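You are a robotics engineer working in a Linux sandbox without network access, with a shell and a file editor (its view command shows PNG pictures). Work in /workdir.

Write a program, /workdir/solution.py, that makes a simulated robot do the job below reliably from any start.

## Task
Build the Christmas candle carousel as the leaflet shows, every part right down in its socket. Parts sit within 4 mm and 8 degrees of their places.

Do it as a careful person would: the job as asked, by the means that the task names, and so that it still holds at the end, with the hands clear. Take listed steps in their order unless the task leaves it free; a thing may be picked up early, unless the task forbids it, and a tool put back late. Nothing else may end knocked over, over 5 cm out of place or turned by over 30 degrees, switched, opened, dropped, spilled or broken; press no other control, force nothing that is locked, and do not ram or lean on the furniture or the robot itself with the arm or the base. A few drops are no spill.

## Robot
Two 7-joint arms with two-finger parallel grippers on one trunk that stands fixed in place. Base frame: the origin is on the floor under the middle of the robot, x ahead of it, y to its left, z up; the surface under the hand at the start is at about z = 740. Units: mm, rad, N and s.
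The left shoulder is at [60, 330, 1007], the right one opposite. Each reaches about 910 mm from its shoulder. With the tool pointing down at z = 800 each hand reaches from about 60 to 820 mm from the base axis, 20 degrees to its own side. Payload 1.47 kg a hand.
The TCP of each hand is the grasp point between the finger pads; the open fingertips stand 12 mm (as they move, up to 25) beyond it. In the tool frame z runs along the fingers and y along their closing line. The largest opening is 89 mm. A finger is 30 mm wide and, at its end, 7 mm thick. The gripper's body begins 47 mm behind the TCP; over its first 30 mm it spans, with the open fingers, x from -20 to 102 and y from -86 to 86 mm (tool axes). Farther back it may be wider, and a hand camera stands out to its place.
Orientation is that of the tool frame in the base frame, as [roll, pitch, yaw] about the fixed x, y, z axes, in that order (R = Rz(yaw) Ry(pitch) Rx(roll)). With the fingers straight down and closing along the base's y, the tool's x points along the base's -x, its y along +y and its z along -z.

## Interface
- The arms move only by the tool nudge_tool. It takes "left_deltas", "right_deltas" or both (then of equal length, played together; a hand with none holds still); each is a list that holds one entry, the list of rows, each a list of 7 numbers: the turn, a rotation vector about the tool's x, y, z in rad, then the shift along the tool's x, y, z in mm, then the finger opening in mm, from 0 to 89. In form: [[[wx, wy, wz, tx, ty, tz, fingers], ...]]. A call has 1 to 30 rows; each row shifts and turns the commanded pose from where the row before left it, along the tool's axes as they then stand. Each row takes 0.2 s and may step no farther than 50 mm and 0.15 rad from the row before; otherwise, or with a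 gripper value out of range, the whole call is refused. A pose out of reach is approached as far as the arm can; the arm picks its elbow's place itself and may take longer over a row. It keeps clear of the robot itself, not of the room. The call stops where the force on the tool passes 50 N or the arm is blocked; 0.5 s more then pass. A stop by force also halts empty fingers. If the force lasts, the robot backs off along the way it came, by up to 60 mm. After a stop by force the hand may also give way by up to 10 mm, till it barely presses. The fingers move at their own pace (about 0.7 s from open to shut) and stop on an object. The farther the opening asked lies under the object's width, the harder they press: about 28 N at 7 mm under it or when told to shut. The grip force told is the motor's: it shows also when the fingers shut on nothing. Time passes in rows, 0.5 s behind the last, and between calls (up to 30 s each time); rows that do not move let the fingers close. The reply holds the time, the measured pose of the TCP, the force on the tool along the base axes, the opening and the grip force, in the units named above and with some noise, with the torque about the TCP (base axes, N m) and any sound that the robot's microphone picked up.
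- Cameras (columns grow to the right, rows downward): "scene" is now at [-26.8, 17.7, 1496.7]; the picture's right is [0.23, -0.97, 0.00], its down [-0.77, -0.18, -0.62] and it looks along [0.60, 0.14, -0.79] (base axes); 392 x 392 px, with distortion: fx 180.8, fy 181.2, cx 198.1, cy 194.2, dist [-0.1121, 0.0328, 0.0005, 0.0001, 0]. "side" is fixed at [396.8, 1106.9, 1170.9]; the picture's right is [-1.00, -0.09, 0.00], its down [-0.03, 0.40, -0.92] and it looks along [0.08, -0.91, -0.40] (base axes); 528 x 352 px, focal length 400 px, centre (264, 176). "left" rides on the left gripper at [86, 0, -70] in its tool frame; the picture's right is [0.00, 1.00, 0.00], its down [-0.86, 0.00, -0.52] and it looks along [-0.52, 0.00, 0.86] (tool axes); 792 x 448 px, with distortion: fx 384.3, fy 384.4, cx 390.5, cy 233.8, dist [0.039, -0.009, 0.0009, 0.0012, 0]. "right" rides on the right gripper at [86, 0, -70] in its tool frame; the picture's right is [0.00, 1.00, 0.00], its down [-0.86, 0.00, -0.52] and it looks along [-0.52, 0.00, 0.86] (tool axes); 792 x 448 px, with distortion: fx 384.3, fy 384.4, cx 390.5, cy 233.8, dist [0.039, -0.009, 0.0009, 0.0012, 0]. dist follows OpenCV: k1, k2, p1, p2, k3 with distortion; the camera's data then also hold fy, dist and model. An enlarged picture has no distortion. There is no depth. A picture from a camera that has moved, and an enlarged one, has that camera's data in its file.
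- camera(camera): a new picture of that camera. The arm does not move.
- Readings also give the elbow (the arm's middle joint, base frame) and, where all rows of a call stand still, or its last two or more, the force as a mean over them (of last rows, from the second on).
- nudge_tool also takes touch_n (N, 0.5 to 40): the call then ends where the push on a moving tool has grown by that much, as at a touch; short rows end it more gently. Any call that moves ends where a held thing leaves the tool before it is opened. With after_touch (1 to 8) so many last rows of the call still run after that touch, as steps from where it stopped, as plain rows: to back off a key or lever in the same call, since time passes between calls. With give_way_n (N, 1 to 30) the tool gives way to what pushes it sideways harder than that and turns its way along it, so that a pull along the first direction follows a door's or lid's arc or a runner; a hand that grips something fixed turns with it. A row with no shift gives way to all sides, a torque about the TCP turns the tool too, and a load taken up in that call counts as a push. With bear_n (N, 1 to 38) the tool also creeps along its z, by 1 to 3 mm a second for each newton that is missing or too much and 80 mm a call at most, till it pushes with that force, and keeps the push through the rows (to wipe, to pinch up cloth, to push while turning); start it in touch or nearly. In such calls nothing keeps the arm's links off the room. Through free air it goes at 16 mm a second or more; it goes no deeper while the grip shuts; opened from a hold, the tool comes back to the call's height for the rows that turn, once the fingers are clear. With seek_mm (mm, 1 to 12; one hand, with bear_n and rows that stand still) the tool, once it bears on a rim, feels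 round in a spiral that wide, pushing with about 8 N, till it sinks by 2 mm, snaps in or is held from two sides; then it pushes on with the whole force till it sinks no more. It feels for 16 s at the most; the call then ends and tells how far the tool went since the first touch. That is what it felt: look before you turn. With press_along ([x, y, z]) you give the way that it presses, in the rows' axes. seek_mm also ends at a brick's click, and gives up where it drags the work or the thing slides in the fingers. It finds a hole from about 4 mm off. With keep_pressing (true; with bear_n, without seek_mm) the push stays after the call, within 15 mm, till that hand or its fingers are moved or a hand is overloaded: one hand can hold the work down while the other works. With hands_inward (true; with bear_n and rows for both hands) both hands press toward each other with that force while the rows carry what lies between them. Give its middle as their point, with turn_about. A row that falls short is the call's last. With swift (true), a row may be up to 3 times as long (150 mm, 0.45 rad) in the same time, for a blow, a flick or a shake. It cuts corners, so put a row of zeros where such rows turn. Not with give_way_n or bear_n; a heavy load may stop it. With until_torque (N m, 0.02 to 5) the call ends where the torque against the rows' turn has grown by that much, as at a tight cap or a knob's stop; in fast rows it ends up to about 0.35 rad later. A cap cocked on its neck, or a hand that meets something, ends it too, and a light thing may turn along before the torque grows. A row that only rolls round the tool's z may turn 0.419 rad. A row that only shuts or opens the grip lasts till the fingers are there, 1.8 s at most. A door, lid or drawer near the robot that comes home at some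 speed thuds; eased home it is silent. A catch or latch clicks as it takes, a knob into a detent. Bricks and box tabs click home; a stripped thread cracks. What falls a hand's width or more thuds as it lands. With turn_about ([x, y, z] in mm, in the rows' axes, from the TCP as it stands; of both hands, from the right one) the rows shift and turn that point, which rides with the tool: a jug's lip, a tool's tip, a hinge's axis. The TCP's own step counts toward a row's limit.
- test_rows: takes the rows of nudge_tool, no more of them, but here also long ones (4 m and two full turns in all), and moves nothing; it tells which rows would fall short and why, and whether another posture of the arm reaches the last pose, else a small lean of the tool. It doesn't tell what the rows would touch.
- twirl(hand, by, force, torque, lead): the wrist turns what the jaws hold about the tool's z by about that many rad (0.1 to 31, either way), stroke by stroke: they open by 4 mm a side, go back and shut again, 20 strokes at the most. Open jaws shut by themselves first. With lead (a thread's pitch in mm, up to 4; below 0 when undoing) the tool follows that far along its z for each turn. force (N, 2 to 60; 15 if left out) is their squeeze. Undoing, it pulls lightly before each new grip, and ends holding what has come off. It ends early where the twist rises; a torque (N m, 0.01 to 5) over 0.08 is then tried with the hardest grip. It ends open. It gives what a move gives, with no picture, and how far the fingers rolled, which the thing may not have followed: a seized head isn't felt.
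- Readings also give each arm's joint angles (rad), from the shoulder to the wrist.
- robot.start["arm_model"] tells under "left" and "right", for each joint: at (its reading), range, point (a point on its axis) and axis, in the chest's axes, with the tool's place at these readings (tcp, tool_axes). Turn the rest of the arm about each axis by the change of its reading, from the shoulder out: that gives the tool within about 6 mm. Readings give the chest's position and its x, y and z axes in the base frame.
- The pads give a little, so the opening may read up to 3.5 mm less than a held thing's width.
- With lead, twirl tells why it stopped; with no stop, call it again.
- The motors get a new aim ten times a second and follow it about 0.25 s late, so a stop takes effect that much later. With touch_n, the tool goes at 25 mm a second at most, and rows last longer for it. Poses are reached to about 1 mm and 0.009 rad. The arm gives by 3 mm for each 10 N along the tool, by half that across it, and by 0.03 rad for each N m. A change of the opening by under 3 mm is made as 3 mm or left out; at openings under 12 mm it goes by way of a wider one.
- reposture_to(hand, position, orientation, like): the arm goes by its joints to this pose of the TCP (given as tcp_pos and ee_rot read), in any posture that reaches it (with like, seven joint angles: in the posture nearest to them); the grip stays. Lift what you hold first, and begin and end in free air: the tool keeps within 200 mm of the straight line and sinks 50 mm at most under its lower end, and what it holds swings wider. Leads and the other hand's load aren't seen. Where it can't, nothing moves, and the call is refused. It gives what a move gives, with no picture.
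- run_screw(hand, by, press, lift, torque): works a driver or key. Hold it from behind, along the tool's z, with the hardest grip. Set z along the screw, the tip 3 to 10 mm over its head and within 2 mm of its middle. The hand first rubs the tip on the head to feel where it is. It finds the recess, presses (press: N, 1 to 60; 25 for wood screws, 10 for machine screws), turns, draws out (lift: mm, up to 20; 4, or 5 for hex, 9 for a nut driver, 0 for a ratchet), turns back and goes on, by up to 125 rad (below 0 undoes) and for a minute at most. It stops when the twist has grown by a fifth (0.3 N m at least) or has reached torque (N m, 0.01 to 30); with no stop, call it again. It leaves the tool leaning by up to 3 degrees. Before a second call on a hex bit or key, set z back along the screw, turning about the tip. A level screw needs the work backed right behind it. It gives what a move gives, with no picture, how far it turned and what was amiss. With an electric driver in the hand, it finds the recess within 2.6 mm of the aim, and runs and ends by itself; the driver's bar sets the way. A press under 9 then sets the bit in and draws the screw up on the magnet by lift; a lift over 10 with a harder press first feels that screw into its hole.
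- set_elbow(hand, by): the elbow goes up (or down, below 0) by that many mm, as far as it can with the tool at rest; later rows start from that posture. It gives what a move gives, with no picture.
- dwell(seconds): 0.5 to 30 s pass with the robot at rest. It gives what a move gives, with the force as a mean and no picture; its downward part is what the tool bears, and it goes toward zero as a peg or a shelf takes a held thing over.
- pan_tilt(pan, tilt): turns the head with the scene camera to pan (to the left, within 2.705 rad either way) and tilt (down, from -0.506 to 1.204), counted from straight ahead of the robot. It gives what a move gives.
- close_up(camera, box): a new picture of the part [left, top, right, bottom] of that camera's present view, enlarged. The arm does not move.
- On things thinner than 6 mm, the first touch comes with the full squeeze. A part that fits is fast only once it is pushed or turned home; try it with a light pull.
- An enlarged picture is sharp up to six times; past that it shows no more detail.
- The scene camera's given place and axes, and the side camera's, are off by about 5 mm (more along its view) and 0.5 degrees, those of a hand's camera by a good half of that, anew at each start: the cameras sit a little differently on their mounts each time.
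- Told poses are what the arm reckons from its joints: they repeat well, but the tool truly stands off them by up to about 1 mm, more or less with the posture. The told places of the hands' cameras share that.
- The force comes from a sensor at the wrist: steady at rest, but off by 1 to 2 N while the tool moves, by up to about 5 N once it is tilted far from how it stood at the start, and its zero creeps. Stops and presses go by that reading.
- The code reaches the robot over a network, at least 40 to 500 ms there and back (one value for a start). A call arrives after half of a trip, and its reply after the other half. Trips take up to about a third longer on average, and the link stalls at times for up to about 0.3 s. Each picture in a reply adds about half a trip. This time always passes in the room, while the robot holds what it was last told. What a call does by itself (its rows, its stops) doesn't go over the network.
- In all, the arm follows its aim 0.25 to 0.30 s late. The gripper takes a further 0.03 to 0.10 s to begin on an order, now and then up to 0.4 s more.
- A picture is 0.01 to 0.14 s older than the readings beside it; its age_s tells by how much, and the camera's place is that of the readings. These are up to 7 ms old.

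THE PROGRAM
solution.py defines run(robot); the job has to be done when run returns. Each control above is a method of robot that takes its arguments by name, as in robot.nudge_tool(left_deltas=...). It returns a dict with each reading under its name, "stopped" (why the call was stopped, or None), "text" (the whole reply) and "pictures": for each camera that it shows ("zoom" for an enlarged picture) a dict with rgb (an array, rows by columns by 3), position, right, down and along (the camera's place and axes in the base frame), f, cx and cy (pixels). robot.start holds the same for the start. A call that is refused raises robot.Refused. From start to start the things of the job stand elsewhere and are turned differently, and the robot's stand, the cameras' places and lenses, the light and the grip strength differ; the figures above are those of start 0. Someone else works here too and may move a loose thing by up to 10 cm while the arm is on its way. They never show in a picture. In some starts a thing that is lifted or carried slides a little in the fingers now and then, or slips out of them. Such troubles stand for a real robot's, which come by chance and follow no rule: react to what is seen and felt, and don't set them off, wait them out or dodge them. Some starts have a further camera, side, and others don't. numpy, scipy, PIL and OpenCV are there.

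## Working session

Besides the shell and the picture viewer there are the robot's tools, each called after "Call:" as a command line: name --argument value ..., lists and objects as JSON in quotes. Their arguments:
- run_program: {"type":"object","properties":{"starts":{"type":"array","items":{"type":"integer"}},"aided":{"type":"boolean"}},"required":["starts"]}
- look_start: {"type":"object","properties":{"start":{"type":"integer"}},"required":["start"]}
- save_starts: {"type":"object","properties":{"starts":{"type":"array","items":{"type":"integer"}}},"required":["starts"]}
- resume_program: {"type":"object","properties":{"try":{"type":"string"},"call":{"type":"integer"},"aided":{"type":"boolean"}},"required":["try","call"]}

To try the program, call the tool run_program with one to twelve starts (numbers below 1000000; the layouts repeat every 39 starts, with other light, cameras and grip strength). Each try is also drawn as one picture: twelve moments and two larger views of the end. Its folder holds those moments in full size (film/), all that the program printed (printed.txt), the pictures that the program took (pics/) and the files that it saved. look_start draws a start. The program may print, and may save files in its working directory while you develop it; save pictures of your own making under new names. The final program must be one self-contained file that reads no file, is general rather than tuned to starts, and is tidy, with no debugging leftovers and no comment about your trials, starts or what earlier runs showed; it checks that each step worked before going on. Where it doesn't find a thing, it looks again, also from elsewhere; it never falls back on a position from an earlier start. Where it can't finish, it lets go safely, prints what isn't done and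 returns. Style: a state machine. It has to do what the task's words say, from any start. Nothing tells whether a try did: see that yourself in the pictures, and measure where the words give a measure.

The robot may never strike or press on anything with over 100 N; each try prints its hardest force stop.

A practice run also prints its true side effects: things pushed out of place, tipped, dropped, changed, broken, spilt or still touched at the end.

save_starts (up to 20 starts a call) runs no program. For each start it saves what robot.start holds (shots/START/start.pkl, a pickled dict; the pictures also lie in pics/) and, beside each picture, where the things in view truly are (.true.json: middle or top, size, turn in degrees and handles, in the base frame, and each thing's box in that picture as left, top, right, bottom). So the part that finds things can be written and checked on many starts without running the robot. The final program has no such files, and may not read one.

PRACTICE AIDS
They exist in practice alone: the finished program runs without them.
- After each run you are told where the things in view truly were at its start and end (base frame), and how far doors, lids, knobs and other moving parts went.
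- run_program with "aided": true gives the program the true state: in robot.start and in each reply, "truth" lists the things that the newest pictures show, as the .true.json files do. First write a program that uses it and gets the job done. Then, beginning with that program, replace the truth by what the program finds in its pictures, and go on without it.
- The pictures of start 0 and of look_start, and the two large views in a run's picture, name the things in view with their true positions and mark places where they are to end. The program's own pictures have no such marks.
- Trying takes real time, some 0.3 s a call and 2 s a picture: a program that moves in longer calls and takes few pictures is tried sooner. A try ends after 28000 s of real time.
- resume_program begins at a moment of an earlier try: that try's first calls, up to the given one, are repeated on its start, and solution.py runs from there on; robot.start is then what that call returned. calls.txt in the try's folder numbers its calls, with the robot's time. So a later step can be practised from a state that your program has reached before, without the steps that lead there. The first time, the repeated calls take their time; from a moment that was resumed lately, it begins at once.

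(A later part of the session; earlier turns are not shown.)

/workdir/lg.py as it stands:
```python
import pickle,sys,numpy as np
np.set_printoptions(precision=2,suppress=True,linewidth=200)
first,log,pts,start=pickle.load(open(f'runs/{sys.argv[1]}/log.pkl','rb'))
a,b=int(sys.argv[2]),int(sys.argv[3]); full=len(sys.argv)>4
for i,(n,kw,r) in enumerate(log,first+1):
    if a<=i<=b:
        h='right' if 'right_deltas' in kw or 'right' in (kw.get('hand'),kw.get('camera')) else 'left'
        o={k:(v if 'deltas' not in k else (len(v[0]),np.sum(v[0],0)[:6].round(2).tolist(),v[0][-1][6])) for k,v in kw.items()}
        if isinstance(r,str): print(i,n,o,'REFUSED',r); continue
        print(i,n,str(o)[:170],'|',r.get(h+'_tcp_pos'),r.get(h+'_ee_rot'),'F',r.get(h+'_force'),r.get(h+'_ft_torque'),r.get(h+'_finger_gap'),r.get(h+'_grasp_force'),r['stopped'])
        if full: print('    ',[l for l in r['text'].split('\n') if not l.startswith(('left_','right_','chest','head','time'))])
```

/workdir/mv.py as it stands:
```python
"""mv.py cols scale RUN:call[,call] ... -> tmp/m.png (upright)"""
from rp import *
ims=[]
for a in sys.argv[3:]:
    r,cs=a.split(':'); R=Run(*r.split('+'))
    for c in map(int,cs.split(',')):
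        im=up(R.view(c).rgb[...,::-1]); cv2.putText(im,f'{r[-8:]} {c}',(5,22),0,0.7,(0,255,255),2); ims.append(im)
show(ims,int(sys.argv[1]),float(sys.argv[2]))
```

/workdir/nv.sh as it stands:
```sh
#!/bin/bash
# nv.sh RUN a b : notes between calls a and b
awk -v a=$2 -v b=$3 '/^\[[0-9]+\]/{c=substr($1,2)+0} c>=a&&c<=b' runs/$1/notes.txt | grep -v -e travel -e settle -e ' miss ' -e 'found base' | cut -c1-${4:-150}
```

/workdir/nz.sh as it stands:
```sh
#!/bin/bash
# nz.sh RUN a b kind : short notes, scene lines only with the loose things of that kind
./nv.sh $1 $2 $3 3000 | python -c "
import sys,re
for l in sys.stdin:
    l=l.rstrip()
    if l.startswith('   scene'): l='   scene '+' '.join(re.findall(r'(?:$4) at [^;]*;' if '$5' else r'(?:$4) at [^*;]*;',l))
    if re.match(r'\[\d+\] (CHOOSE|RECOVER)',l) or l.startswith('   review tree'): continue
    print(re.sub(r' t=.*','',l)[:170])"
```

```bash
cd /workdir && cat src/b_models.py && cat src/a_geom.py | sed -n 1,60p
```

```text
# ---------------------------------------------------------------- the parts (mm, in their own axes)

TABLE, WOOD, RED, BROWN, BRASS, WHITE, FIR, DARK = range(8)

SOCKET_RADIUS, CUP_RADIUS, RING_RADIUS, HOLE_RADIUS = 69.0, 85.0, 31.0, 21.0
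SHAFT_TOP = 185.0
NECK = 5.8 * Z
BLADE = frame(NECK, rot(X * np.radians(28)))


def square(x, y, half):
    return [(x - half, y - half), (x + half, y - half), (x + half, y + half), (x - half, y + half)]


def base_mesh():
    socket = [(11, 20), (11, 32.7), (10, 33.7), (4.15, 33.7), (4.15, 21)]
    cup = [(13.5, 20), (13.5, 20.7), (9.9, 20.7), (9.9, 36), (8.25, 36), (7.6, 35), (7.6, 21)]
    return Mesh(lathe([(0, 0), (100, 0), (100, 16.8), (97, 20), (0, 20)], BROWN, n=64),
                lathe([(8, 20), (8, 42), (4.2, 42), (2.6, 40), (2.6, 21)], BRASS, n=24),
                *[lathe(socket, RED, at, n=24) for at in ring_of(SOCKET_RADIUS, 4, PI / 4)],
                *[lathe(cup, BRASS, at, n=24) for at in ring_of(CUP_RADIUS, 4)])


def turntable_mesh():
    ring = [(14.05, 30), (14.05, 36.4), (12.4, 36.4), (12.0, 35.6), (12.0, 30)]
    return Mesh(lathe([(0, 0), (1.7, 0), (2.4, 0.8), (2.4, 24)], BRASS, n=12),
                lathe([(0, 24), (48, 24), (48, 29.2), (47.2, 30), (0, 30)], WHITE, n=48),
                lathe([(6.9, 30), (6.9, 58.5), (5, 60.7), (0, 60.7)], WOOD, n=24),
                lathe([(2.35, 60.7), (2.35, 184.2), (1.6, 185), (0, 185)], BRASS, n=16),
                *[lathe(ring, RED, at) for at in ring_of(RING_RADIUS, 3)])


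def tree_mesh():
    crown = [(8.8, 10.3), (13.45, 13.2), (13.45, 17.1), (9.8, 25.5), (11.45, 26.3), (11.45, 30.3),
             (8, 39), (9, 41.3), (9, 43.7), (0.75, 59), (0, 59)]
    return Mesh(lathe([(0, 0), (11.1, 0), (11.1, 8.3), (8.8, 10.3)], WOOD, n=24), lathe(crown, FIR, n=24))


def post_mesh():
    half = [(0, 0), (2.8, 0), (4, 1.2), (4, 12), (8, 12), (8, 20), (5.5, 24.2), (7.85, 29), (5.9, 34.5),
            (6.95, 50), (7.35, 67)]
    return Mesh(lathe(half + [(r, 134 - z) for r, z in half[-2::-1]], WOOD, n=20))


def cross_mesh():
    def boss(hole, radius, at=(0, 0)):
        return lathe([(hole, 12), (hole, 0), (radius, 0), (radius, 12), (hole, 12)], RED, at, n=24)

    arms = [block((11, 60), (-8, 8), (0.1, 11.9), RED, flat(0, 0, 0, PI / 4 + k * PI / 2)) for k in range(4)]
    return Mesh(boss(2.8, 15), *arms, *[boss(4.35, 12.5, at) for at in ring_of(SOCKET_RADIUS, 4, PI / 4)])


def candle_mesh():
    return Mesh(lathe([(0, 0), (6, 0), (6.9, 1), (6.9, 66.9), (4, 70), (0, 70)], RED, n=20),
                lathe([(0.6, 70), (0.6, 77), (0, 77)], WHITE, n=6))


def hub_mesh():
    holes = [patch(square(HOLE_RADIUS, 0, 3.12), 20.02, DARK, flat(0, 0, 0, k * PI / 3)) for k in range(6)]
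    return Mesh(lathe([(0, 0), (28, 0), (28, 20), (0, 20)], WOOD, n=48), *holes)


def vane_mesh():
    half = [(30, 11.05), (84.4, 22), (91.4, 21.1), (96.7, 17.3), (99.45, 12.4), (100.15, 7.5)]
    stripe = [(80.1, -17), (87.1, -18), (87.1, 18), (80.1, 17)]
    return Mesh(block((-3.03, 3.03), (-3.03, 3.03), (-13.5, 0), WOOD),
                block((-3.65, 33.8), (-3.95, 3.95), (0, 11.65), WOOD),
                prism([(x, -y) for x, y in half] + half[::-1], -0.95, 0.95, WOOD, BLADE),
                *[patch(stripe, 0.98, RED, BLADE @ frame(R=rot(X * side))) for side in (0, PI)])


def post_rack_mesh():
    return Mesh(block((-90.3, 90.3), (-42.7, 42.7), (0, 18), WOOD))


def vane_rack_mesh():
    return Mesh(block((-90.4, 90.4), (-25.4, 25.4), (0, 22), WOOD))


def stand_mesh():
    return Mesh(block((-37.7, 37.7), (-37.7, 37.7), (0, 24), WOOD))


def leaflet_mesh():
    board = frame((0, 0, 1), rot(-Y * np.radians(60)))
    return Mesh(block((0, 193), (-210, 210), (0, 2), WHITE), block((0, 297), (-210, 210), (-3, 1), WHITE, board))


def fingertip(gap):
    """How far the fingertips stand beyond the TCP at this opening."""
    return float(np.sqrt(54.9 ** 2 - (gap / 2 - 9) ** 2)) - 29.9


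def finger_boxes(gap):
    """One finger's pad, blade, backing, pivot and link, then the other's, as (x, y, z) spans in the tool frame."""
    tip, inner = fingertip(gap) - 0.4, gap / 2
    one = [((-14.3, 14.3), (inner, inner + 2), (tip - 37, tip - 1.2)),
           ((-15, 15), (inner + 2, inner + 7.1), (tip - 37, tip)),
           ((-10, 10), (inner + 7.1, inner + 13.3), (tip - 37, tip - 12.3)),
           ((-15, 15), (inner, inner + 22), (tip - 56, tip - 35)),
           ((-15, 15), (inner, 55 + 0.36 * gap), (-75, tip - 54))]
    return one + [(xs, (-ys[1], -ys[0]), zs) for xs, ys, zs in one]


def finger_mesh(gap, grow=0.0, pieces=5):
    return Mesh(*[block(*np.add(spans, (-grow, grow)), DARK)
                  for k, spans in enumerate(finger_boxes(gap)) if k % 5 < pieces])


class Kind:
    """A kind of thing: its shape, how many there are, and the ways in which it may stand or lie.

    period is the turn about its own z that leaves it the same (0 if any does). Each rest is a
    rotation and the height at which the thing is best seen from above when it rests so.
    """

    def __init__(self, name, mesh, count, period, rests, slots=()):
        self.name, self.mesh, self.count, self.period, self.slots = name, mesh, count, period, slots
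        self.rests = [(self.resting(Rotation.from_euler('xyz', (roll, pitch, 0), degrees=True).as_matrix()), height)
                      for roll, pitch, height in rests]

    def resting(self, R):
        return frame((0, 0, -np.min(self.mesh.V @ R[2])), R)


TREE = Kind('tree', tree_mesh(), 3, 0, [(0, 0, 20), (0, 99, 15)])
POST = Kind('post', post_mesh(), 4, 0, [(0, 90, 10)])
CANDLE = Kind('candle', candle_mesh(), 4, 0, [(0, 0, 20), (0, 90, 10)])
VANE = Kind('vane', vane_mesh(), 6, 2 * PI, [(-29.4, 10, 12), (-85.7, -9.5, 12), (152, 5.3, 6)])
CROSS = Kind('cross', cross_mesh(), 1, PI / 2, [(0, 0, 10)])
HUB = Kind('hub', hub_mesh(), 1, PI / 3, [(0, 0, 20)])
TURNTABLE = Kind('turntable', turntable_mesh(), 1, 2 * PI / 3, [(0, 0, 30), (0, 26.6, 25), (0, 106.4, 40)])
BASE = Kind('base', base_mesh(), 1, PI / 2, [(0, 0, 20)])
POST_RACK = Kind('post rack', post_rack_mesh(), 1, PI, [(0, 0, 20)],
                 [(kind, frame((x, y, z))) for kind, z in ((POST, 7), (CANDLE, 5))
                  for x in (-69, -23, 23, 69) for y in (-24, 24)])
VANE_RACK = Kind('vane rack', vane_rack_mesh(), 1, PI, [(0, 0, 20)],
                 [(VANE, flat(x, 18 * side, 22.2, side * PI / 2)) for x in (-64, 0, 64) for side in (-1, 1)])
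STAND = Kind('stand', stand_mesh(), 1, PI / 2, [(0, 0, 20)])
LEAFLET = Kind('leaflet', leaflet_mesh(), 1, 2 * PI, [(0, 0, 0)])


class Seats:
    """Where a kind of part goes: the kind that holds it, the poses in that one's axes, and how deep it goes in."""

    def __init__(self, holder, poses, depth):
        self.holder, self.poses, self.depth = holder, poses, depth


SEATS = {
    TURNTABLE: Seats(BASE, [frame((0, 0, 20))], 22),
    TREE: Seats(TURNTABLE, [frame((*at, 30)) for at in ring_of(RING_RADIUS, 3)], 6.4),
    POST: Seats(BASE, [frame((*at, 21.7)) for at in ring_of(SOCKET_RADIUS, 4, PI / 4)], 12),
    CROSS: Seats(BASE, [frame((0, 0, 143.7))], 12),
    CANDLE: Seats(BASE, [frame((*at, 20)) for at in ring_of(CUP_RADIUS, 4)], 16),
    HUB: Seats(CROSS, [frame((0, 0, 47.3))], 14),
    VANE: Seats(HUB, [flat(0, 0, 0, k * PI / 3) @ frame((HOLE_RADIUS, 0, 20.1)) for k in range(6)], 13.5)}
import copy
import enum
import functools
import itertools

import cv2
import numpy as np
from scipy import ndimage, optimize
from scipy.spatial import cKDTree
from scipy.spatial.transform import Rotation

PI = np.pi
X, Y, Z = np.eye(3)


# ---------------------------------------------------------------- rigid motions

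def rot(vector):
    return Rotation.from_rotvec(vector).as_matrix()


def rotvec(R):
    return Rotation.from_matrix(R).as_rotvec()


def frame(p=(0, 0, 0), R=None):
    T = np.eye(4)
    T[:3, 3] = p
    if R is not None:
        T[:3, :3] = R
    return T


def flat(x, y, z, yaw=0.0):
    return frame((x, y, z), rot(Z * yaw))


def inv(T):
    return frame(-T[:3, :3].T @ T[:3, 3], T[:3, :3].T)


def apply(T, points):
    return np.asarray(points, float) @ T[:3, :3].T + T[:3, 3]


def carried(poses, points):
    """The points as they lie at each of the poses."""
    return points @ poses[:, :3, :3].transpose(0, 2, 1) + poses[:, None, :3, 3]


def shifted(T, by):
    return frame(T[:3, 3] + by, T[:3, :3])


def turned(T, vector, about):
    """T turned by a rotation vector about a point."""
    R = rot(vector)
    return frame(about + R @ (T[:3, 3] - about), R @ T[:3, :3])
```

```bash
cd /workdir && python build.py final && python -c "import ast;ast.parse(open('solution.py').read())" && wc -l solution.py; cat build.py; cat xdrop.py; python lg.py 033_start113 855 892 | cut -c1-220
```

```text
2355 lines
2355 solution.py
"""build.py final | dev [RUNDIR CALL[:STATE]] [-x extra.py] [-s 'stop expr']"""
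import glob,sys,pickle,base64
a=sys.argv[1:]
def opt(k):
    if k in a: i=a.index(k); v=a[i+1]; del a[i:i+2]; return v
extra,stop=opt('-x'),opt('-s')
s=''.join(open(f).read() for f in sorted(glob.glob('src/*.py')))
if a[0]=='final': s=''.join(l for l in s.splitlines(True) if not l.rstrip().endswith('# DBG'))
else:
    s+='\n\n'+open('devrun.py').read()
    for r,c in zip(a[1::2],a[2::2]):
        first,log,pts,_=pickle.load(open(f'runs/{r}/log.pkl','rb')); c,_,n=c.partition(':')
        p=[p for p in pts if p[0]==int(c) and p[1].startswith(n)][0]
        t=[e[2]['time_s'] for e in log[:p[0]-first] if not isinstance(e[2],str) and 'time_s' in e[2]][-1]
        s+=f'\nRESUMES[{t}]={(p[0],p[1],base64.b64encode(p[2]).decode())!r}\n'; print('resume',p[:2],t)
    if stop: s+=f'\nSTOP=lambda job,state: {stop}\n'
    if extra: s+='\n'+open(extra).read()
open('solution.py','w').write(s); compile(s,'solution.py','exec'); print(len(s.splitlines()),'lines')
_fly,_stride=fly,stride
DR={}
def fly(scene,arm,pose,posture,opening=None):
    if not DR:
        rng=np.random.default_rng(zlib.crc32(arm.robot.start['pictures']['scene']['rgb'].tobytes()))
        picks=[('tree',k) for k in range(3)]+[('post',k) for k in range(4)]+[('candle',k) for k in range(4)]+[('cross',0),('hub',0),('turntable',0)]
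        w=np.array([1.3]*3+[1]*8+[2.2,2,1.8])
        DR.update(rng=rng,plan=[picks[k] for k in rng.choice(len(picks),2,replace=False,p=w/w.sum())],n={},left=None); print('drops',DR['plan'])
    if arm.held:
        k=arm.held.kind.name; n=DR['n'][k]=DR['n'].get(k,-1)+1
        if (k,n) in DR['plan']: DR['left']=DR['rng'].uniform(0.03,0.97)*norm((pose-arm.pose)[:3,3])
    _fly(scene,arm,pose,posture,opening)
def stride(arm,pose,posture):
    if arm.held and DR.get('left') is not None:
        d=norm((pose-arm.pose)[:3,3])
        if d>DR['left']:
            q=arm.joints+(posture-arm.joints)*DR['left']/d; DR['left']=None
            _stride(arm,arm.kinematics.poses(q[None])[0],q); print('drop',arm.held)
            o=arm.opening; arm.grip(arm.gap+8,still=2); arm.grip(o,still=3); print('still held'); 
        else: DR['left']-=d
    _stride(arm,pose,posture)
855 close_up {'camera': 'left', 'box': [0, 0, 792, 448]} | None None F None None None None None
856 nudge_tool {'left_deltas': (3, [0.01, 0.01, -0.01, 0.43, 0.75, 22.05], 0.0)} | [572.7, 125.4, 995.2] [-3.124, -0.012, -0.075] F [0.0, -0.6, 1.2] [0.1, -0.01, -0.02] 7.9 28.0 None
857 close_up {'camera': 'left', 'box': [228, 82, 573, 276]} | None None F None None None None None
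858 nudge_tool {'left_deltas': (2, [0.0, -0.0, 0.0, -0.01, -0.17, -0.11], 0.0)} | [572.9, 125.3, 995.8] [-3.124, -0.012, -0.077] F [-0.2, -0.3, 0.9] [0.06, -0.06, -0.03] 7.9 28.2 None
859 nudge_tool {'left_deltas': (2, [-0.0, -0.0, -0.0, -0.04, -0.52, 0.12], 0.0)} | [572.3, 126.1, 995.2] [-3.124, -0.012, -0.077] F [0.0, -0.1, 0.8] [0.02, -0.02, -0.02] 7.9 28.0 None
860 nudge_tool {'left_deltas': (2, [0.0, 0.0, -0.0, -0.02, 0.08, -0.07], 0.0)} | [573.4, 126.0, 995.4] [-3.124, -0.012, -0.077] F [0.0, -0.2, 0.5] [0.04, -0.03, -0.01] 7.9 28.3 None
861 nudge_tool {'left_deltas': (2, [0.0, -0.0, 0.0, -0.07, 0.01, -0.08], 0.0)} | [572.8, 126.1, 995.7] [-3.124, -0.012, -0.077] F [-0.3, -0.1, 0.6] [0.03, -0.07, -0.02] 7.9 28.0 None
862 close_up {'camera': 'left', 'box': [230, 82, 572, 275]} | None None F None None None None None
863 nudge_tool {'left_deltas': (17, [0.0, 0.0, 0.0, -0.15, 0.42, 24.77], 0.0), 'touch_n': 4} | [573.2, 126.0, 977.4] [-3.124, -0.012, -0.077] F [-0.2, -0.2, 1.8] [0.05, -0.08, -0.03] 7.9 28.5 stopped in row 16 (left hand
864 nudge_tool {'left_deltas': (2, [0.0, 0.0, 0.0, 0.0, 0.0, 0.0], 15.900000000000006)} | [573.0, 126.3, 977.0] [-3.124, -0.012, -0.077] F [0.0, -0.2, 0.9] [0.05, -0.02, -0.02] 15.8 0.0 None
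865 nudge_tool {'left_deltas': (4, [0.0, 0.0, 0.0, 0.39, -0.0, -38.5], 15.900000000000006)} | [572.9, 125.4, 1016.2] [-3.124, -0.014, -0.077] F [-0.4, -0.1, 0.4] [0.04, -0.08, -0.02] 15.8 0.0 None
866 close_up {'camera': 'left', 'box': [0, 0, 792, 448]} | None None F None None None None None
867 nudge_tool {'left_deltas': (1, [0.0, 0.0, 0.0, 0.0, 0.0, 0.0], 14.0)} | [572.8, 125.5, 1015.5] [-3.124, -0.012, -0.077] F [-0.5, -0.1, 0.4] [0.04, -0.09, -0.02] 13.0 0.1 None
868 reposture_to {'hand': 'left', 'position': [482.9179793590359, 318.7018017002324, 1101.1328211244306], 'like': [0.03928990035147151, -0.1850793078372292, -0.007998828260885668, 1.85532 | [482.8, 319.6, 1101.3] [-3.133
869 reposture_to {'hand': 'left', 'position': [330.0, 420.0, 1130.0], 'like': [-0.32242019929705706, -0.6211586156744584, 2.343478228664705e-06, 2.1226484461426542, -5.340761414352002e-05 | [330.7, 419.4, 1130.1] [3.14, 
870 nudge_tool {'right_deltas': (1, [0.0, 0.0, 0.0, 0.0, 0.0, 0.0], 0.0)} | [330.1, -419.8, 1129.8] [3.142, 0.0, 0.004] F [-0.4, 0.1, 0.3] [0.01, -0.08, 0.02] 0.0 21.7 None
871 reposture_to {'hand': 'right', 'position': [569.0078233495685, -376.71683146211194, 1106.9423448386542], 'like': [-0.1402996594034843, -0.03933021858066832, 0.016354197152778478, 1.73 | [568.8, -377.6, 1107.0] [-3.14
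872 reposture_to {'hand': 'right', 'position': [763.9576040558138, -264.7491907511952, 995.4923609517275], 'like': [0.0214006811930314, 0.5423395628386634, 0.04470839430555695, 1.35262344 | [764.0, -265.3, 995.7] [-3.138
873 reposture_to {'hand': 'right', 'position': [854.6658493586677, -131.49970600200777, 817.5497321516939], 'like': [0.1831010217895471, 1.124009344257995, 0.07306259145833544, 0.96693517 | [853.5, -132.0, 816.6] [-3.138
874 close_up {'camera': 'right', 'box': [0, 0, 792, 448]} | None None F None None None None None
875 nudge_tool {'right_deltas': (2, [0.0, 0.0, 0.0, -41.27, 0.0, -28.23], 0.0)} | [811.4, -155.6, 817.8] [-3.138, -0.602, 0.522] F [1.6, -1.3, 1.4] [0.11, 0.28, 0.2] 0.0 22.3 None
876 close_up {'camera': 'right', 'box': [0, 0, 792, 448]} | None None F None None None None None
877 nudge_tool {'right_deltas': (6, [0.0, 0.0, 0.0, 37.39, -0.1, 33.69], 0.0)} | [854.5, -132.1, 811.1] [-3.14, -0.6, 0.524] F [1.4, -1.3, 1.5] [0.11, 0.27, 0.18] 0.0 22.3 None
878 nudge_tool {'right_deltas': (2, [-0.0, -0.0, -0.0, 0.7, -1.32, 0.44], 0.0)} | [854.5, -129.7, 811.1] [-3.14, -0.602, 0.522] F [1.4, -1.3, 1.8] [0.09, 0.29, 0.17] 0.0 22.6 None
879 nudge_tool {'right_deltas': (2, [-0.0, 0.0, -0.0, -0.13, 0.31, -0.11], 0.0)} | [854.6, -130.7, 811.6] [-3.14, -0.602, 0.522] F [1.4, -1.2, 1.9] [0.08, 0.29, 0.17] 0.0 22.2 None
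880 nudge_tool {'right_deltas': (6, [0.0, 0.0, 0.0, -16.43, -0.03, 23.9], 0.0), 'touch_n': 4} | [854.9, -130.0, 782.1] [-3.14, -0.602, 0.522] F [1.5, -1.1, 1.8] [0.08, 0.31, 0.18] 0.0 22.4 None
881 nudge_tool {'right_deltas': (14, [0.0, 0.0, 0.0, -7.8, -0.01, 11.35], 0.0), 'touch_n': 4} | [854.8, -130.0, 774.2] [3.141, -0.606, 0.524] F [1.2, -1.4, 2.7] [0.12, 0.33, 0.19] 0.0 21.9 stopped in row 14 (right hand):
882 nudge_tool {'right_deltas': (4, [0.0, 0.0, 0.0, 0.0, 0.0, 0.0], 0.0), 'bear_n': 5, 'press_along': [-0.5665110275211006, -0.001055763805130298, 0.8240534819171488]} | [855.1, -130.0, 773.9] [3.141, -0.608, 0.524] F [0
883 nudge_tool {'right_deltas': (30, [0.0, 0.0, 0.0, -31.91, -144.89, -22.12], 0.0), 'bear_n': 5, 'press_along': [-0.5665110275211006, -0.001055763805130298, 0.8240534819171488]} | [749.5, -26.6, 768.8] [3.138, -0.605, 0
884 close_up {'camera': 'right', 'box': [0, 0, 792, 448]} | None None F None None None None None
885 nudge_tool {'right_deltas': (2, [0.0, 0.0, 0.0, 0.0, 0.0, 0.0], 0.0)} | [749.4, -26.5, 768.8] [3.138, -0.605, 0.524] F [3.1, -3.0, 4.9] [0.08, 0.27, 0.19] 0.0 22.5 None
886 nudge_tool {'right_deltas': (5, [0.0, 0.0, 0.0, 25.49, -0.0, -37.08], 0.0)} | [748.9, -25.0, 811.7] [3.138, -0.6, 0.526] F [1.8, -1.2, 1.4] [0.11, 0.31, 0.18] 0.0 22.2 None
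887 nudge_tool {'right_deltas': (1, [0.0, 0.0, 0.0, 0.96, 1.64, -1.89], 0.0)} | [749.5, -26.2, 814.4] [3.138, -0.6, 0.524] F [1.7, -1.4, 1.3] [0.13, 0.29, 0.2] 0.0 22.6 None
888 close_up {'camera': 'right', 'box': [0, 0, 792, 448]} | None None F None None None None None
889 nudge_tool {'right_deltas': (2, [0.0, 0.0, 0.0, -41.2, -0.0, -28.33], 0.0)} | [705.7, -51.9, 814.8] [3.138, -0.602, 0.524] F [1.7, -1.0, 1.5] [0.07, 0.32, 0.17] 0.0 21.8 None
890 close_up {'camera': 'right', 'box': [0, 0, 792, 448]} | None None F None None None None None
891 nudge_tool {'right_deltas': (2, [0.0, 0.0, 0.0, 0.0, 0.0, 0.0], 0.0)} | [706.2, -51.7, 814.7] [3.138, -0.601, 0.524] F [1.8, -1.2, 1.6] [0.08, 0.34, 0.18] 0.0 22.1 None
892 nudge_tool {'right_deltas': (6, [0.0, 0.0, 0.0, 25.48, 0.0, -37.09], 0.0), 'touch_n': 10} | [705.3, -52.3, 859.3] [3.138, -0.601, 0.526] F [1.4, -1.2, 1.7] [0.08, 0.28, 0.16] 0.0 22.1 None
```

```bash
cd /workdir && ./nv.sh 033_start113 590 900 170 | grep -v "settle\|travel" | grep -n -i "plan\|PICK:\|scene\|grip\|slid\|pressed" | head -30; python mv.py 2 0.9 033_start113:874,876,884,890
```

```text
7:   plan vane at [636, -60, 747] right CARRY 7.9 lean 10 cost 2.7
10:   grip 7.9 7.9 28.0 [ 0.2 -1.2  1.3]
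12:   slid? 0.78 0.66 0.97 0.93 [-0.1  0.6 -0.9]
16:   slid? 0.8 0.71 1.0 0.95 [-0.5 -0.6  0.3]
28:   plan vane at [910, -180, 746] right CARRY 7.9 lean -20 cost 5.2
31:   grip 0.0 7.9 22.0 [ 1.8 -0.7  1.4]
32:!! PICK: the fingers did not shut on the vane at [909, -180, 747]
36:   scene leaflet at [981, 148, 872]; base at [605, 124, 761]; turntable at [605, 124, 852]*; cross at [605, 123, 890]*; post rack at [729, 342, 749]; vane rack at [675, -
39:   plan vane at [620, -386, 746] right CARRY 7.9 lean 0 cost 5.2
42:   grip 7.9 7.9 27.9 [ 0.4  1.1 -0.2]
57:   plan vane at [803, 76, 746] right SET_DOWN 7.9 lean -45 cost 6.2
60:   grip 7.9 7.9 28.4 [ 1.2 -1.6  1.4]
69:   plan vane at [460, 16, 746] left CARRY 7.9 lean 0 cost 2.6
72:   grip 7.9 7.9 27.8 [ 0.  -0.5  0.7]
87:   plan vane at [582, -261, 746] right SET_DOWN 12.7 lean -10 cost 7.3
90:   grip 8.3 12.7 27.8 [-0.3  0.3  5.1]
98:   plan vane at [460, 2, 746] left CARRY 7.9 lean 0 cost 3.2
101:   grip 7.9 7.9 27.7 [ 0.1 -0.3  0.8]
106:   slid? 0.86 0.69 0.86 0.69 [-0. -0.  0.]
117:   plan vane at [763, -267, 746] right SET_DOWN 12.7 lean -10 cost 8.0
120:   grip 7.9 12.7 28.3 [ 0.2 -0.1  4.6]
128:   plan vane at [459, 15, 746] left CARRY 7.9 lean 0 cost 3.6
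131:   grip 7.9 7.9 28.3 [-0.4  0.   1. ]
147:   plan vane at [855, -147, 749] right SLIDE 0 lean -168 cost 8.4
149:[879] SLIDE t=1566 real=2370
150:   pressed [ 1.2 -1.4  2.7] 749.9427290200107
151:   slid [ 3.1 -3.1  4.8] None
160:   scene leaflet at [983, 148, 871]; base at [605, 124, 761]; turntable at [605, 123, 853]*; cross at [605, 123, 889]*; post rack at [729, 342, 749]; vane rack at [675, -
```

View /workdir/tmp/m.png

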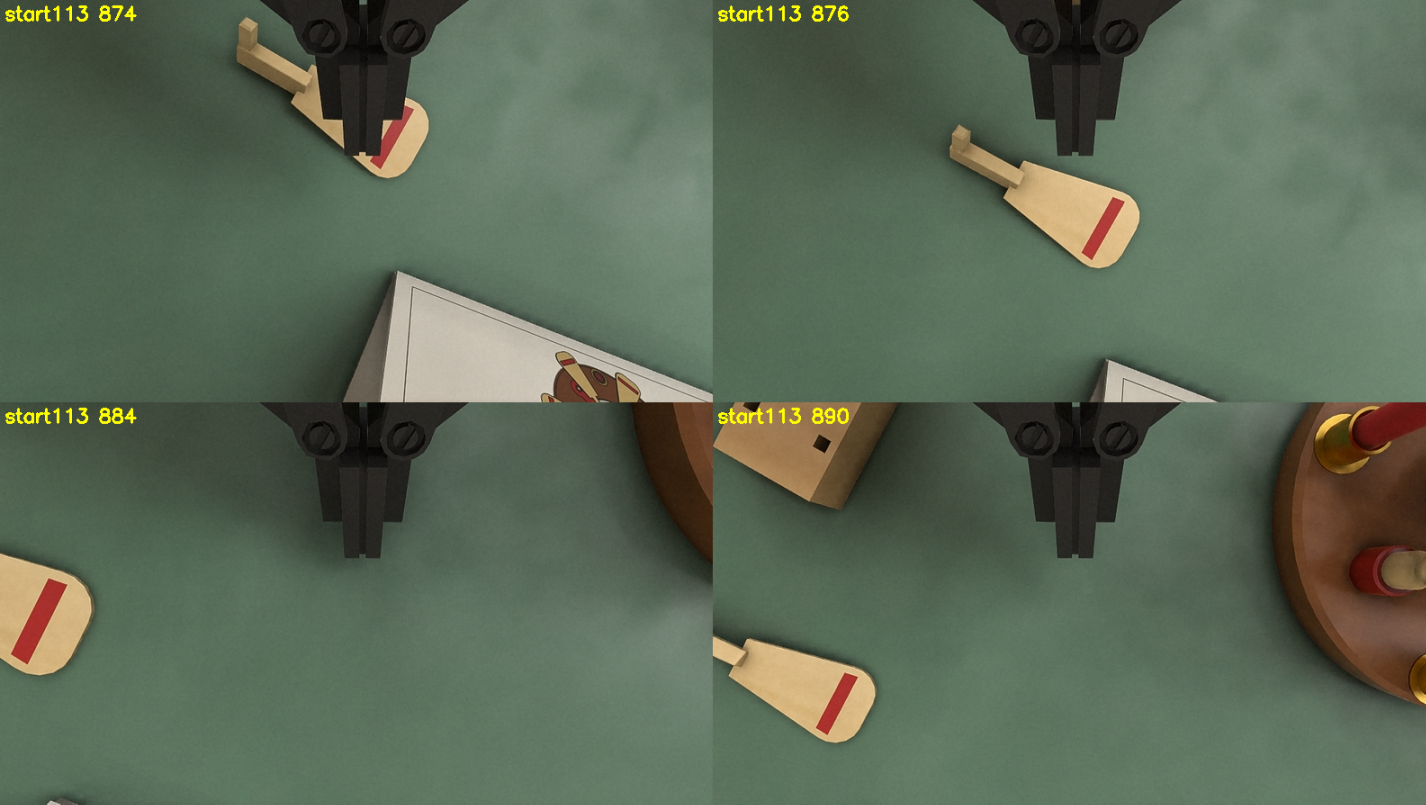

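```bash
cd /workdir && ./nv.sh 033_start113 590 900 200 | grep -v "travel" | sed -n 24,42p; cat runs/033_start113/printed.txt | tail -30 | cut -c1-200
```

```text
   found vane at [564, 66, 946] [-0.14  0.02  0.17] [ 1.9 -1.4 -0.2] z 948.85 0.97 0.92 137
   seated vane 4 [ 0.05 -0.12  0.17] [ 0.1  2.3 -0.2]
[631] CHOOSE t=1098 real=1645
[631] PICK t=1098 real=1651
   plan vane at [910, -180, 746] right CARRY 7.9 lean -20 cost 5.2
   found vane at [910, -180, 746] [-0.3  -0.25 -0.01] [0.7 0.1 0.4] z 753.76 0.93 0.92 490
   down [-0.38 -0.23  0.01] [ 1.4 -0.6  1.5] None
   grip 0.0 7.9 22.0 [ 1.8 -0.7  1.4]
!! PICK: the fingers did not shut on the vane at [909, -180, 747]
[639] RECOVER t=1115 real=1662
[641] SURVEY t=1119 real=1664
   review vane at [909, -180, 747] [-3.9 -0.9 -0.2] 0.06 0.0
   scene leaflet at [981, 148, 872]; base at [605, 124, 761]; turntable at [605, 124, 852]*; cross at [605, 123, 890]*; post rack at [729, 342, 749]; vane rack at [675, -185, 750]; post at [661, 84, 8
[670] CHOOSE t=1167 real=1799
[670] PICK t=1167 real=1802
   plan vane at [620, -386, 746] right CARRY 7.9 lean 0 cost 5.2
   found vane at [620, -386, 746] [0.07 0.01 0.52] [-0.1  0.3  0.1] z 753.16 0.89 0.94 389
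   down [-0.01 -0.6  -0.78] [ 0.6  1.3 -0.2] None
   grip 7.9 7.9 27.9 [ 0.4  1.1 -0.2]
[2] drops [('post', 3), ('candle', 0)]
[254] drop post at [644, 228, 920]
[256] CARRY: the post has slipped from the left hand
[370] drop candle at [710, 369, 841]
[372] CARRY: the candle has slipped from the left hand
[480] PICK: the candle at [672, 369, 748] is not where it was
[639] PICK: the fingers did not shut on the vane at [909, -180, 747]
[890] RELEASE: the vane at [749, -41, 749] is not where it was
[943] RELEASE: the vane at [748, -41, 748] is not where it was
[995] RELEASE: the vane at [747, -40, 749] is not where it was
[1046] RELEASE: the vane at [747, -40, 749] is not where it was
[1101] RELEASE: the vane at [746, -40, 748] is not where it was
[1154] RELEASE: the vane at [746, -39, 748] is not where it was
[1159] Not done, still to be built in: 1 x vane
```

```bash
cd /workdir && python lg.py 033_start113 631 641 | cut -c1-260; ./nz.sh 033_start77 780 1000 'vane' all | cut -c1-170 | head -50; python mv.py 2 0.7 033_start113:635
```

```text
631 close_up {'camera': 'right', 'box': [0, 0, 792, 448]} | None None F None None None None None
632 reposture_to {'hand': 'right', 'position': [862.6077575679801, -210.73139067121969, 819.6152343361002], 'like': [0.16059756342686748, 1.0995777581601907, -0.01423767733263583, 0.97664 | [863.0, -210.7, 819.9] [-2.627, 0.119, -1.689] F [1.5, -0.6, 1.1] [0.0
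633 close_up {'camera': 'right', 'box': [0, 0, 792, 448]} | None None F None None None None None
634 nudge_tool {'right_deltas': (2, [0.0, 0.0, 0.0, -49.56, -0.0, 6.63], 15.900000000000006)} | [871.3, -161.5, 819.7] [-2.627, 0.117, -1.689] F [1.9, -0.8, 1.2] [0.09, 0.29, 0.08] 15.8 0.0 None
635 close_up {'camera': 'right', 'box': [0, 0, 792, 448]} | None None F None None None None None
636 nudge_tool {'right_deltas': (6, [-0.01, -0.02, -0.0, 51.09, -0.28, -1.12], 15.900000000000006)} | [865.1, -211.6, 814.3] [-2.63, 0.133, -1.674] F [1.7, -0.2, 1.2] [0.01, 0.28, 0.06] 15.8 0.0 None
637 nudge_tool {'right_deltas': (8, [0.0, 0.0, 0.0, 5.78, -0.05, 38.42], 15.900000000000006), 'touch_n': 6} | [883.5, -215.6, 780.5] [-2.63, 0.133, -1.676] F [1.4, -0.6, 1.5] [0.06, 0.26, 0.09] 15.8 0.0 None
638 nudge_tool {'right_deltas': (4, [0.0, 0.0, 0.0, 0.0, 0.0, 0.0], 15.900000000000006)} | [883.4, -215.2, 780.4] [-2.63, 0.133, -1.676] F [1.5, -0.4, 1.6] [0.03, 0.28, 0.08] 15.8 0.2 None
639 nudge_tool {'right_deltas': (3, [0.0, 0.0, 0.0, 0.0, 0.0, 0.0], 0.0)} | [883.4, -215.3, 780.4] [-2.63, 0.133, -1.676] F [1.8, -0.7, 1.4] [0.06, 0.3, 0.09] 0.0 22.0 None
640 nudge_tool {'right_deltas': (2, [0.0, 0.0, 0.0, 0.0, 0.0, 0.0], 15.900000000000006)} | [883.4, -215.2, 780.4] [-2.63, 0.133, -1.676] F [1.5, -0.7, 1.2] [0.06, 0.25, 0.1] 15.8 0.1 None
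641 nudge_tool {'right_deltas': (6, [0.0, 0.0, 0.0, -6.82, -0.0, -44.48], 15.900000000000006), 'touch_n': 10} | [862.0, -211.2, 820.3] [-2.628, 0.133, -1.674] F [1.5, -0.6, 1.4] [0.06, 0.27, 0.08] 15.8 0.0 None
[783] PICK
   plan vane at [446, 105, 746] left CARRY 7.9 lean 0 cost 3.6
   found vane at [446, 105, 746] [ 0.76 -0.56  0.45] [-0.1 -0.1  0. ] z 753.43 0.87 0.94 404
   down [-0.11  0.52  0.31] [-0.2 -0.5 -0.4] None
   grip 8.0 7.9 28.2 [-0.1 -0.5 -0.4]
   lifted 8.0 [-0.1 -0.3 -0.8] 0.3
   slid? 0.75 0.63 0.91 0.83 [-0.7  0.9 -1.1]
   hold [-1.85 -0.1   1.95] [-0.1  0.2  1.1] 0.91 0.83 0.78 107
[800] CARRY
[804] INSERT
   hold [ 0.05 -0.05 -0.04] [-0.  -0.  -0.1] 0.97 0.93 0.86 111
   found hub at [629, 186, 940] [ 0.69 -0.14 -0.79] [-0.1  0.4 -0.1] z 928.74 0.91 1.0 202
   found hub at [629, 186, 939] [-0.26 -0.24  0.41] [ 0.  -0.2  0.1] z 929.15 0.92 1.0 501
   found hub at [629, 185, 939] [-0.06 -0.19  0.07] [0. 0. 0.] z 929.22 0.95 1.0 485
   in 0 [ 0.59  0.65 -0.99] [-0.3 -0.1  0.1] stopped in row 16
[817] RELEASE
   found hub at [629, 185, 939] [0.06 0.38 0.03] [0.6 3.7 0.8] z 929.25 0.93 1.0 178
   found vane at [699, 180, 949] [-0.09 -0.04  0.04] [0.  1.5 0.2] z 948.63 0.91 0.93 151
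   seated vane 5 [-0.08 -0.05  0.04] [-0.1  1.5  0. ]
[820] PICK
   plan vane at [859, -106, 746] right SLIDE 0 lean 57 cost 8.5
   found vane at [859, -106, 746] [ 0.9   0.28 -0.08] [ 0.4 -0.2  0. ] z 753.19 0.88 0.95 354
[833] SLIDE
   pressed [-0.2  0.2  1. ] 752.4427290200107
   slid [1.6 2.4 5. ] None
[839] RELEASE
   found vane at [754, -212, 746] [-0.08  0.01  0.38] [-0.9 -0.1  0.2] z 753.57 0.0 0.0 352
!! RELEASE: the vane at [754, -212, 746] is not where it was
[847] SURVEY
   review vane at [754, -212, 746] [ 5.7 -0.7  2.1] 0.0 0.0
   scene vane at [699, 180, 948]*; vane at [561, 190, 952]*; vane at [668, 242, 954]*; vane at [660, 123, 944]*; vane at [591, 127, 947]*; vane at [859, -105, 746];
[877] PICK
   plan vane at [859, -105, 746] right SLIDE 0 lean 57 cost 8.5
   found vane at [859, -105, 746] [ 7.38 -0.01  2.81] [ -0.9 176.6  24.8] z 756.08 0.89 0.93 367
[883] PICK
   plan vane at [865, -105, 749] right SLIDE 0 lean -123 cost 8.7
   found vane at [865, -105, 749] [-5.97  0.28 -2.87] [   1.4 -176.5  -26.3] z 753.21 0.89 0.95 352
[887] PICK
   plan vane at [861, -105, 746] right SLIDE 0 lean 57 cost 8.6
   found vane at [861, -105, 746] [ 0.07 -0.11 -0.12] [-0.2 -0.  -0.1] z 753.1 0.89 0.95 349
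[892] SLIDE
   pressed [-1.4 -0.2  1.3] 752.9427290200107
   slid [0.6 2.9 5. ] None
[898] RELEASE
   found vane at [755, -211, 746] [11.12 -4.04 -8.57] [-19.4  56.2   1.2] z 744.53 0.16 0.04 356
!! RELEASE: the vane at [755, -211, 746] is not where it was
[906] SURVEY
   review vane at [755, -211, 746] [ 0.3 -3.2 -8.6] 0.16 0.08
   scene vane at [698, 181, 947]*; vane at [560, 190, 953]*; vane at [668, 243, 953]*; vane at [660, 123, 944]*; vane at [591, 128, 947]*; vane at [782, -270, 746];
[935] PICK
```

```bash
cd /workdir && python mv.py 2 0.9 033_start113:633,635; ls runs/033_start113/ runs/033_start113/film; cat rp.py; cat t49.py
```

```text
runs/033_start113/:
calls.txt
film
film.png
log.pkl
notes.txt
pics
printed.txt
solution.py

runs/033_start113/film:
00_0s.png
01_50s.png
02_126s.png
03_204s.png
04_321s.png
05_513s.png
06_725s.png
07_965s.png
08_1198s.png
09_1475s.png
10_1814s.png
11_2162s.png
"""offline access to logged runs"""
from dev import *
import io,zlib
class Refused(Exception): pass
import __main__; __main__.Refused=Refused
KN={k.name:k for k in Scene.KINDS}
class Run:
    def __init__(s,*names):
        s.log={}; s.points=[]
        for n in names:
            first,log,pts,start=pickle.load(open(f'/workdir/runs/{n}/log.pkl','rb'))
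            if first==0: s.start=start
            s.log={k:v for k,v in s.log.items() if k<=first}; s.log.update(enumerate(log,first+1)); s.points=[p for p in s.points if p[0]<first]+pts
    def job(s,call,name='',robot=None):
        p=[p for p in s.points if p[0]<=call and p[1].startswith(name)][-1]
        class U(pickle.Unpickler):
            def persistent_load(_,p): return {'kind':lambda:KN[p[1]],'robot':lambda:robot,'state':lambda:State[p[1]],'class':lambda:globals()[p[1]],'blank':lambda:np.zeros(p[1],np.uint8)}[p[0]]()
        j=U(io.BytesIO(zlib.decompress(p[2]))).load(); j.at=p[:2]; [(a.__dict__.setdefault('mishaps',[]),a.__dict__.setdefault('parking',frame(PARKING[a.side],tool_axes(0)))) for a in j.arms]; return j
    def reply(s,c):
        r=dict(s.log[c][2]); r['pictures']={k:{**p,'rgb':cv2.imdecode(p['rgb'],1)} for k,p in r['pictures'].items()}; return r
    def shots(s,a=0,b=1e9): return [c for c in s.log if s.log[c][0]=='close_up' and a<=c<=b]
    def view(s,c,job=None):
        job=job or s.job(max(c,s.points[min(2,len(s.points)-1)][0])); side=s.log[c][1]['camera']; p=s.reply(c)['pictures']['zoom']
        k=c
        while isinstance(s.log[k][2],str) or side+'_tcp_pos' not in s.log[k][2]: k-=1
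        r=s.log[k][2]; v=View(p,job.arms[side=='right'].camera,toolT(r,side),r[side+'_finger_gap']); v.side=side; v.call=c; return v
    def replay(s,call,name='',steps=1):
        run=s
        class Rb:
            Refused=KeyError; start=run.start if hasattr(run,'start') else None
            def __getattr__(r,n):
                def f(**kw):
                    r.c+=1
                    if r.c not in run.log or run.log[r.c][0]!=n: raise SystemExit(f'diverged at {r.c}: {n}')
                    return run.reply(r.c)
                return f
        rb=Rb(); j=s.job(call,name,rb); rb.c=j.at[0]; st=State[j.at[1]]
        try:
            for _ in range(steps): print(rb.c,st.name); st=j.step(st)
        except SystemExit as e: print(e)
        return j,st
def up(im): return cv2.rotate(im,cv2.ROTATE_180)
if __name__=='__main__':
    R=Run(*sys.argv[1].split(',')); ims=[]
    for c in map(int,sys.argv[4:]):
        im=up(R.view(c).rgb[...,::-1]); cv2.putText(im,str(c),(5,18),0,0.55,(0,255,255),2); ims.append(im)
    show(ims,int(sys.argv[2]),float(sys.argv[3]))
from rp import *
import time
for run,c in (('028_start60',688),('028_start64',663)):
    R=Run(run); job=R.job(c,'CHOOSE'); t0=time.time(); job.choose(); p=job.plan
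    print(job.errand,p.arm.side,round(p.cost,1),p.grip.cost/9,(p.place.tool-p.pick.tool)[:3,3],p.pick.tool[:3,3],p.pick.posture,p.place.posture,round(time.time()-t0))
```

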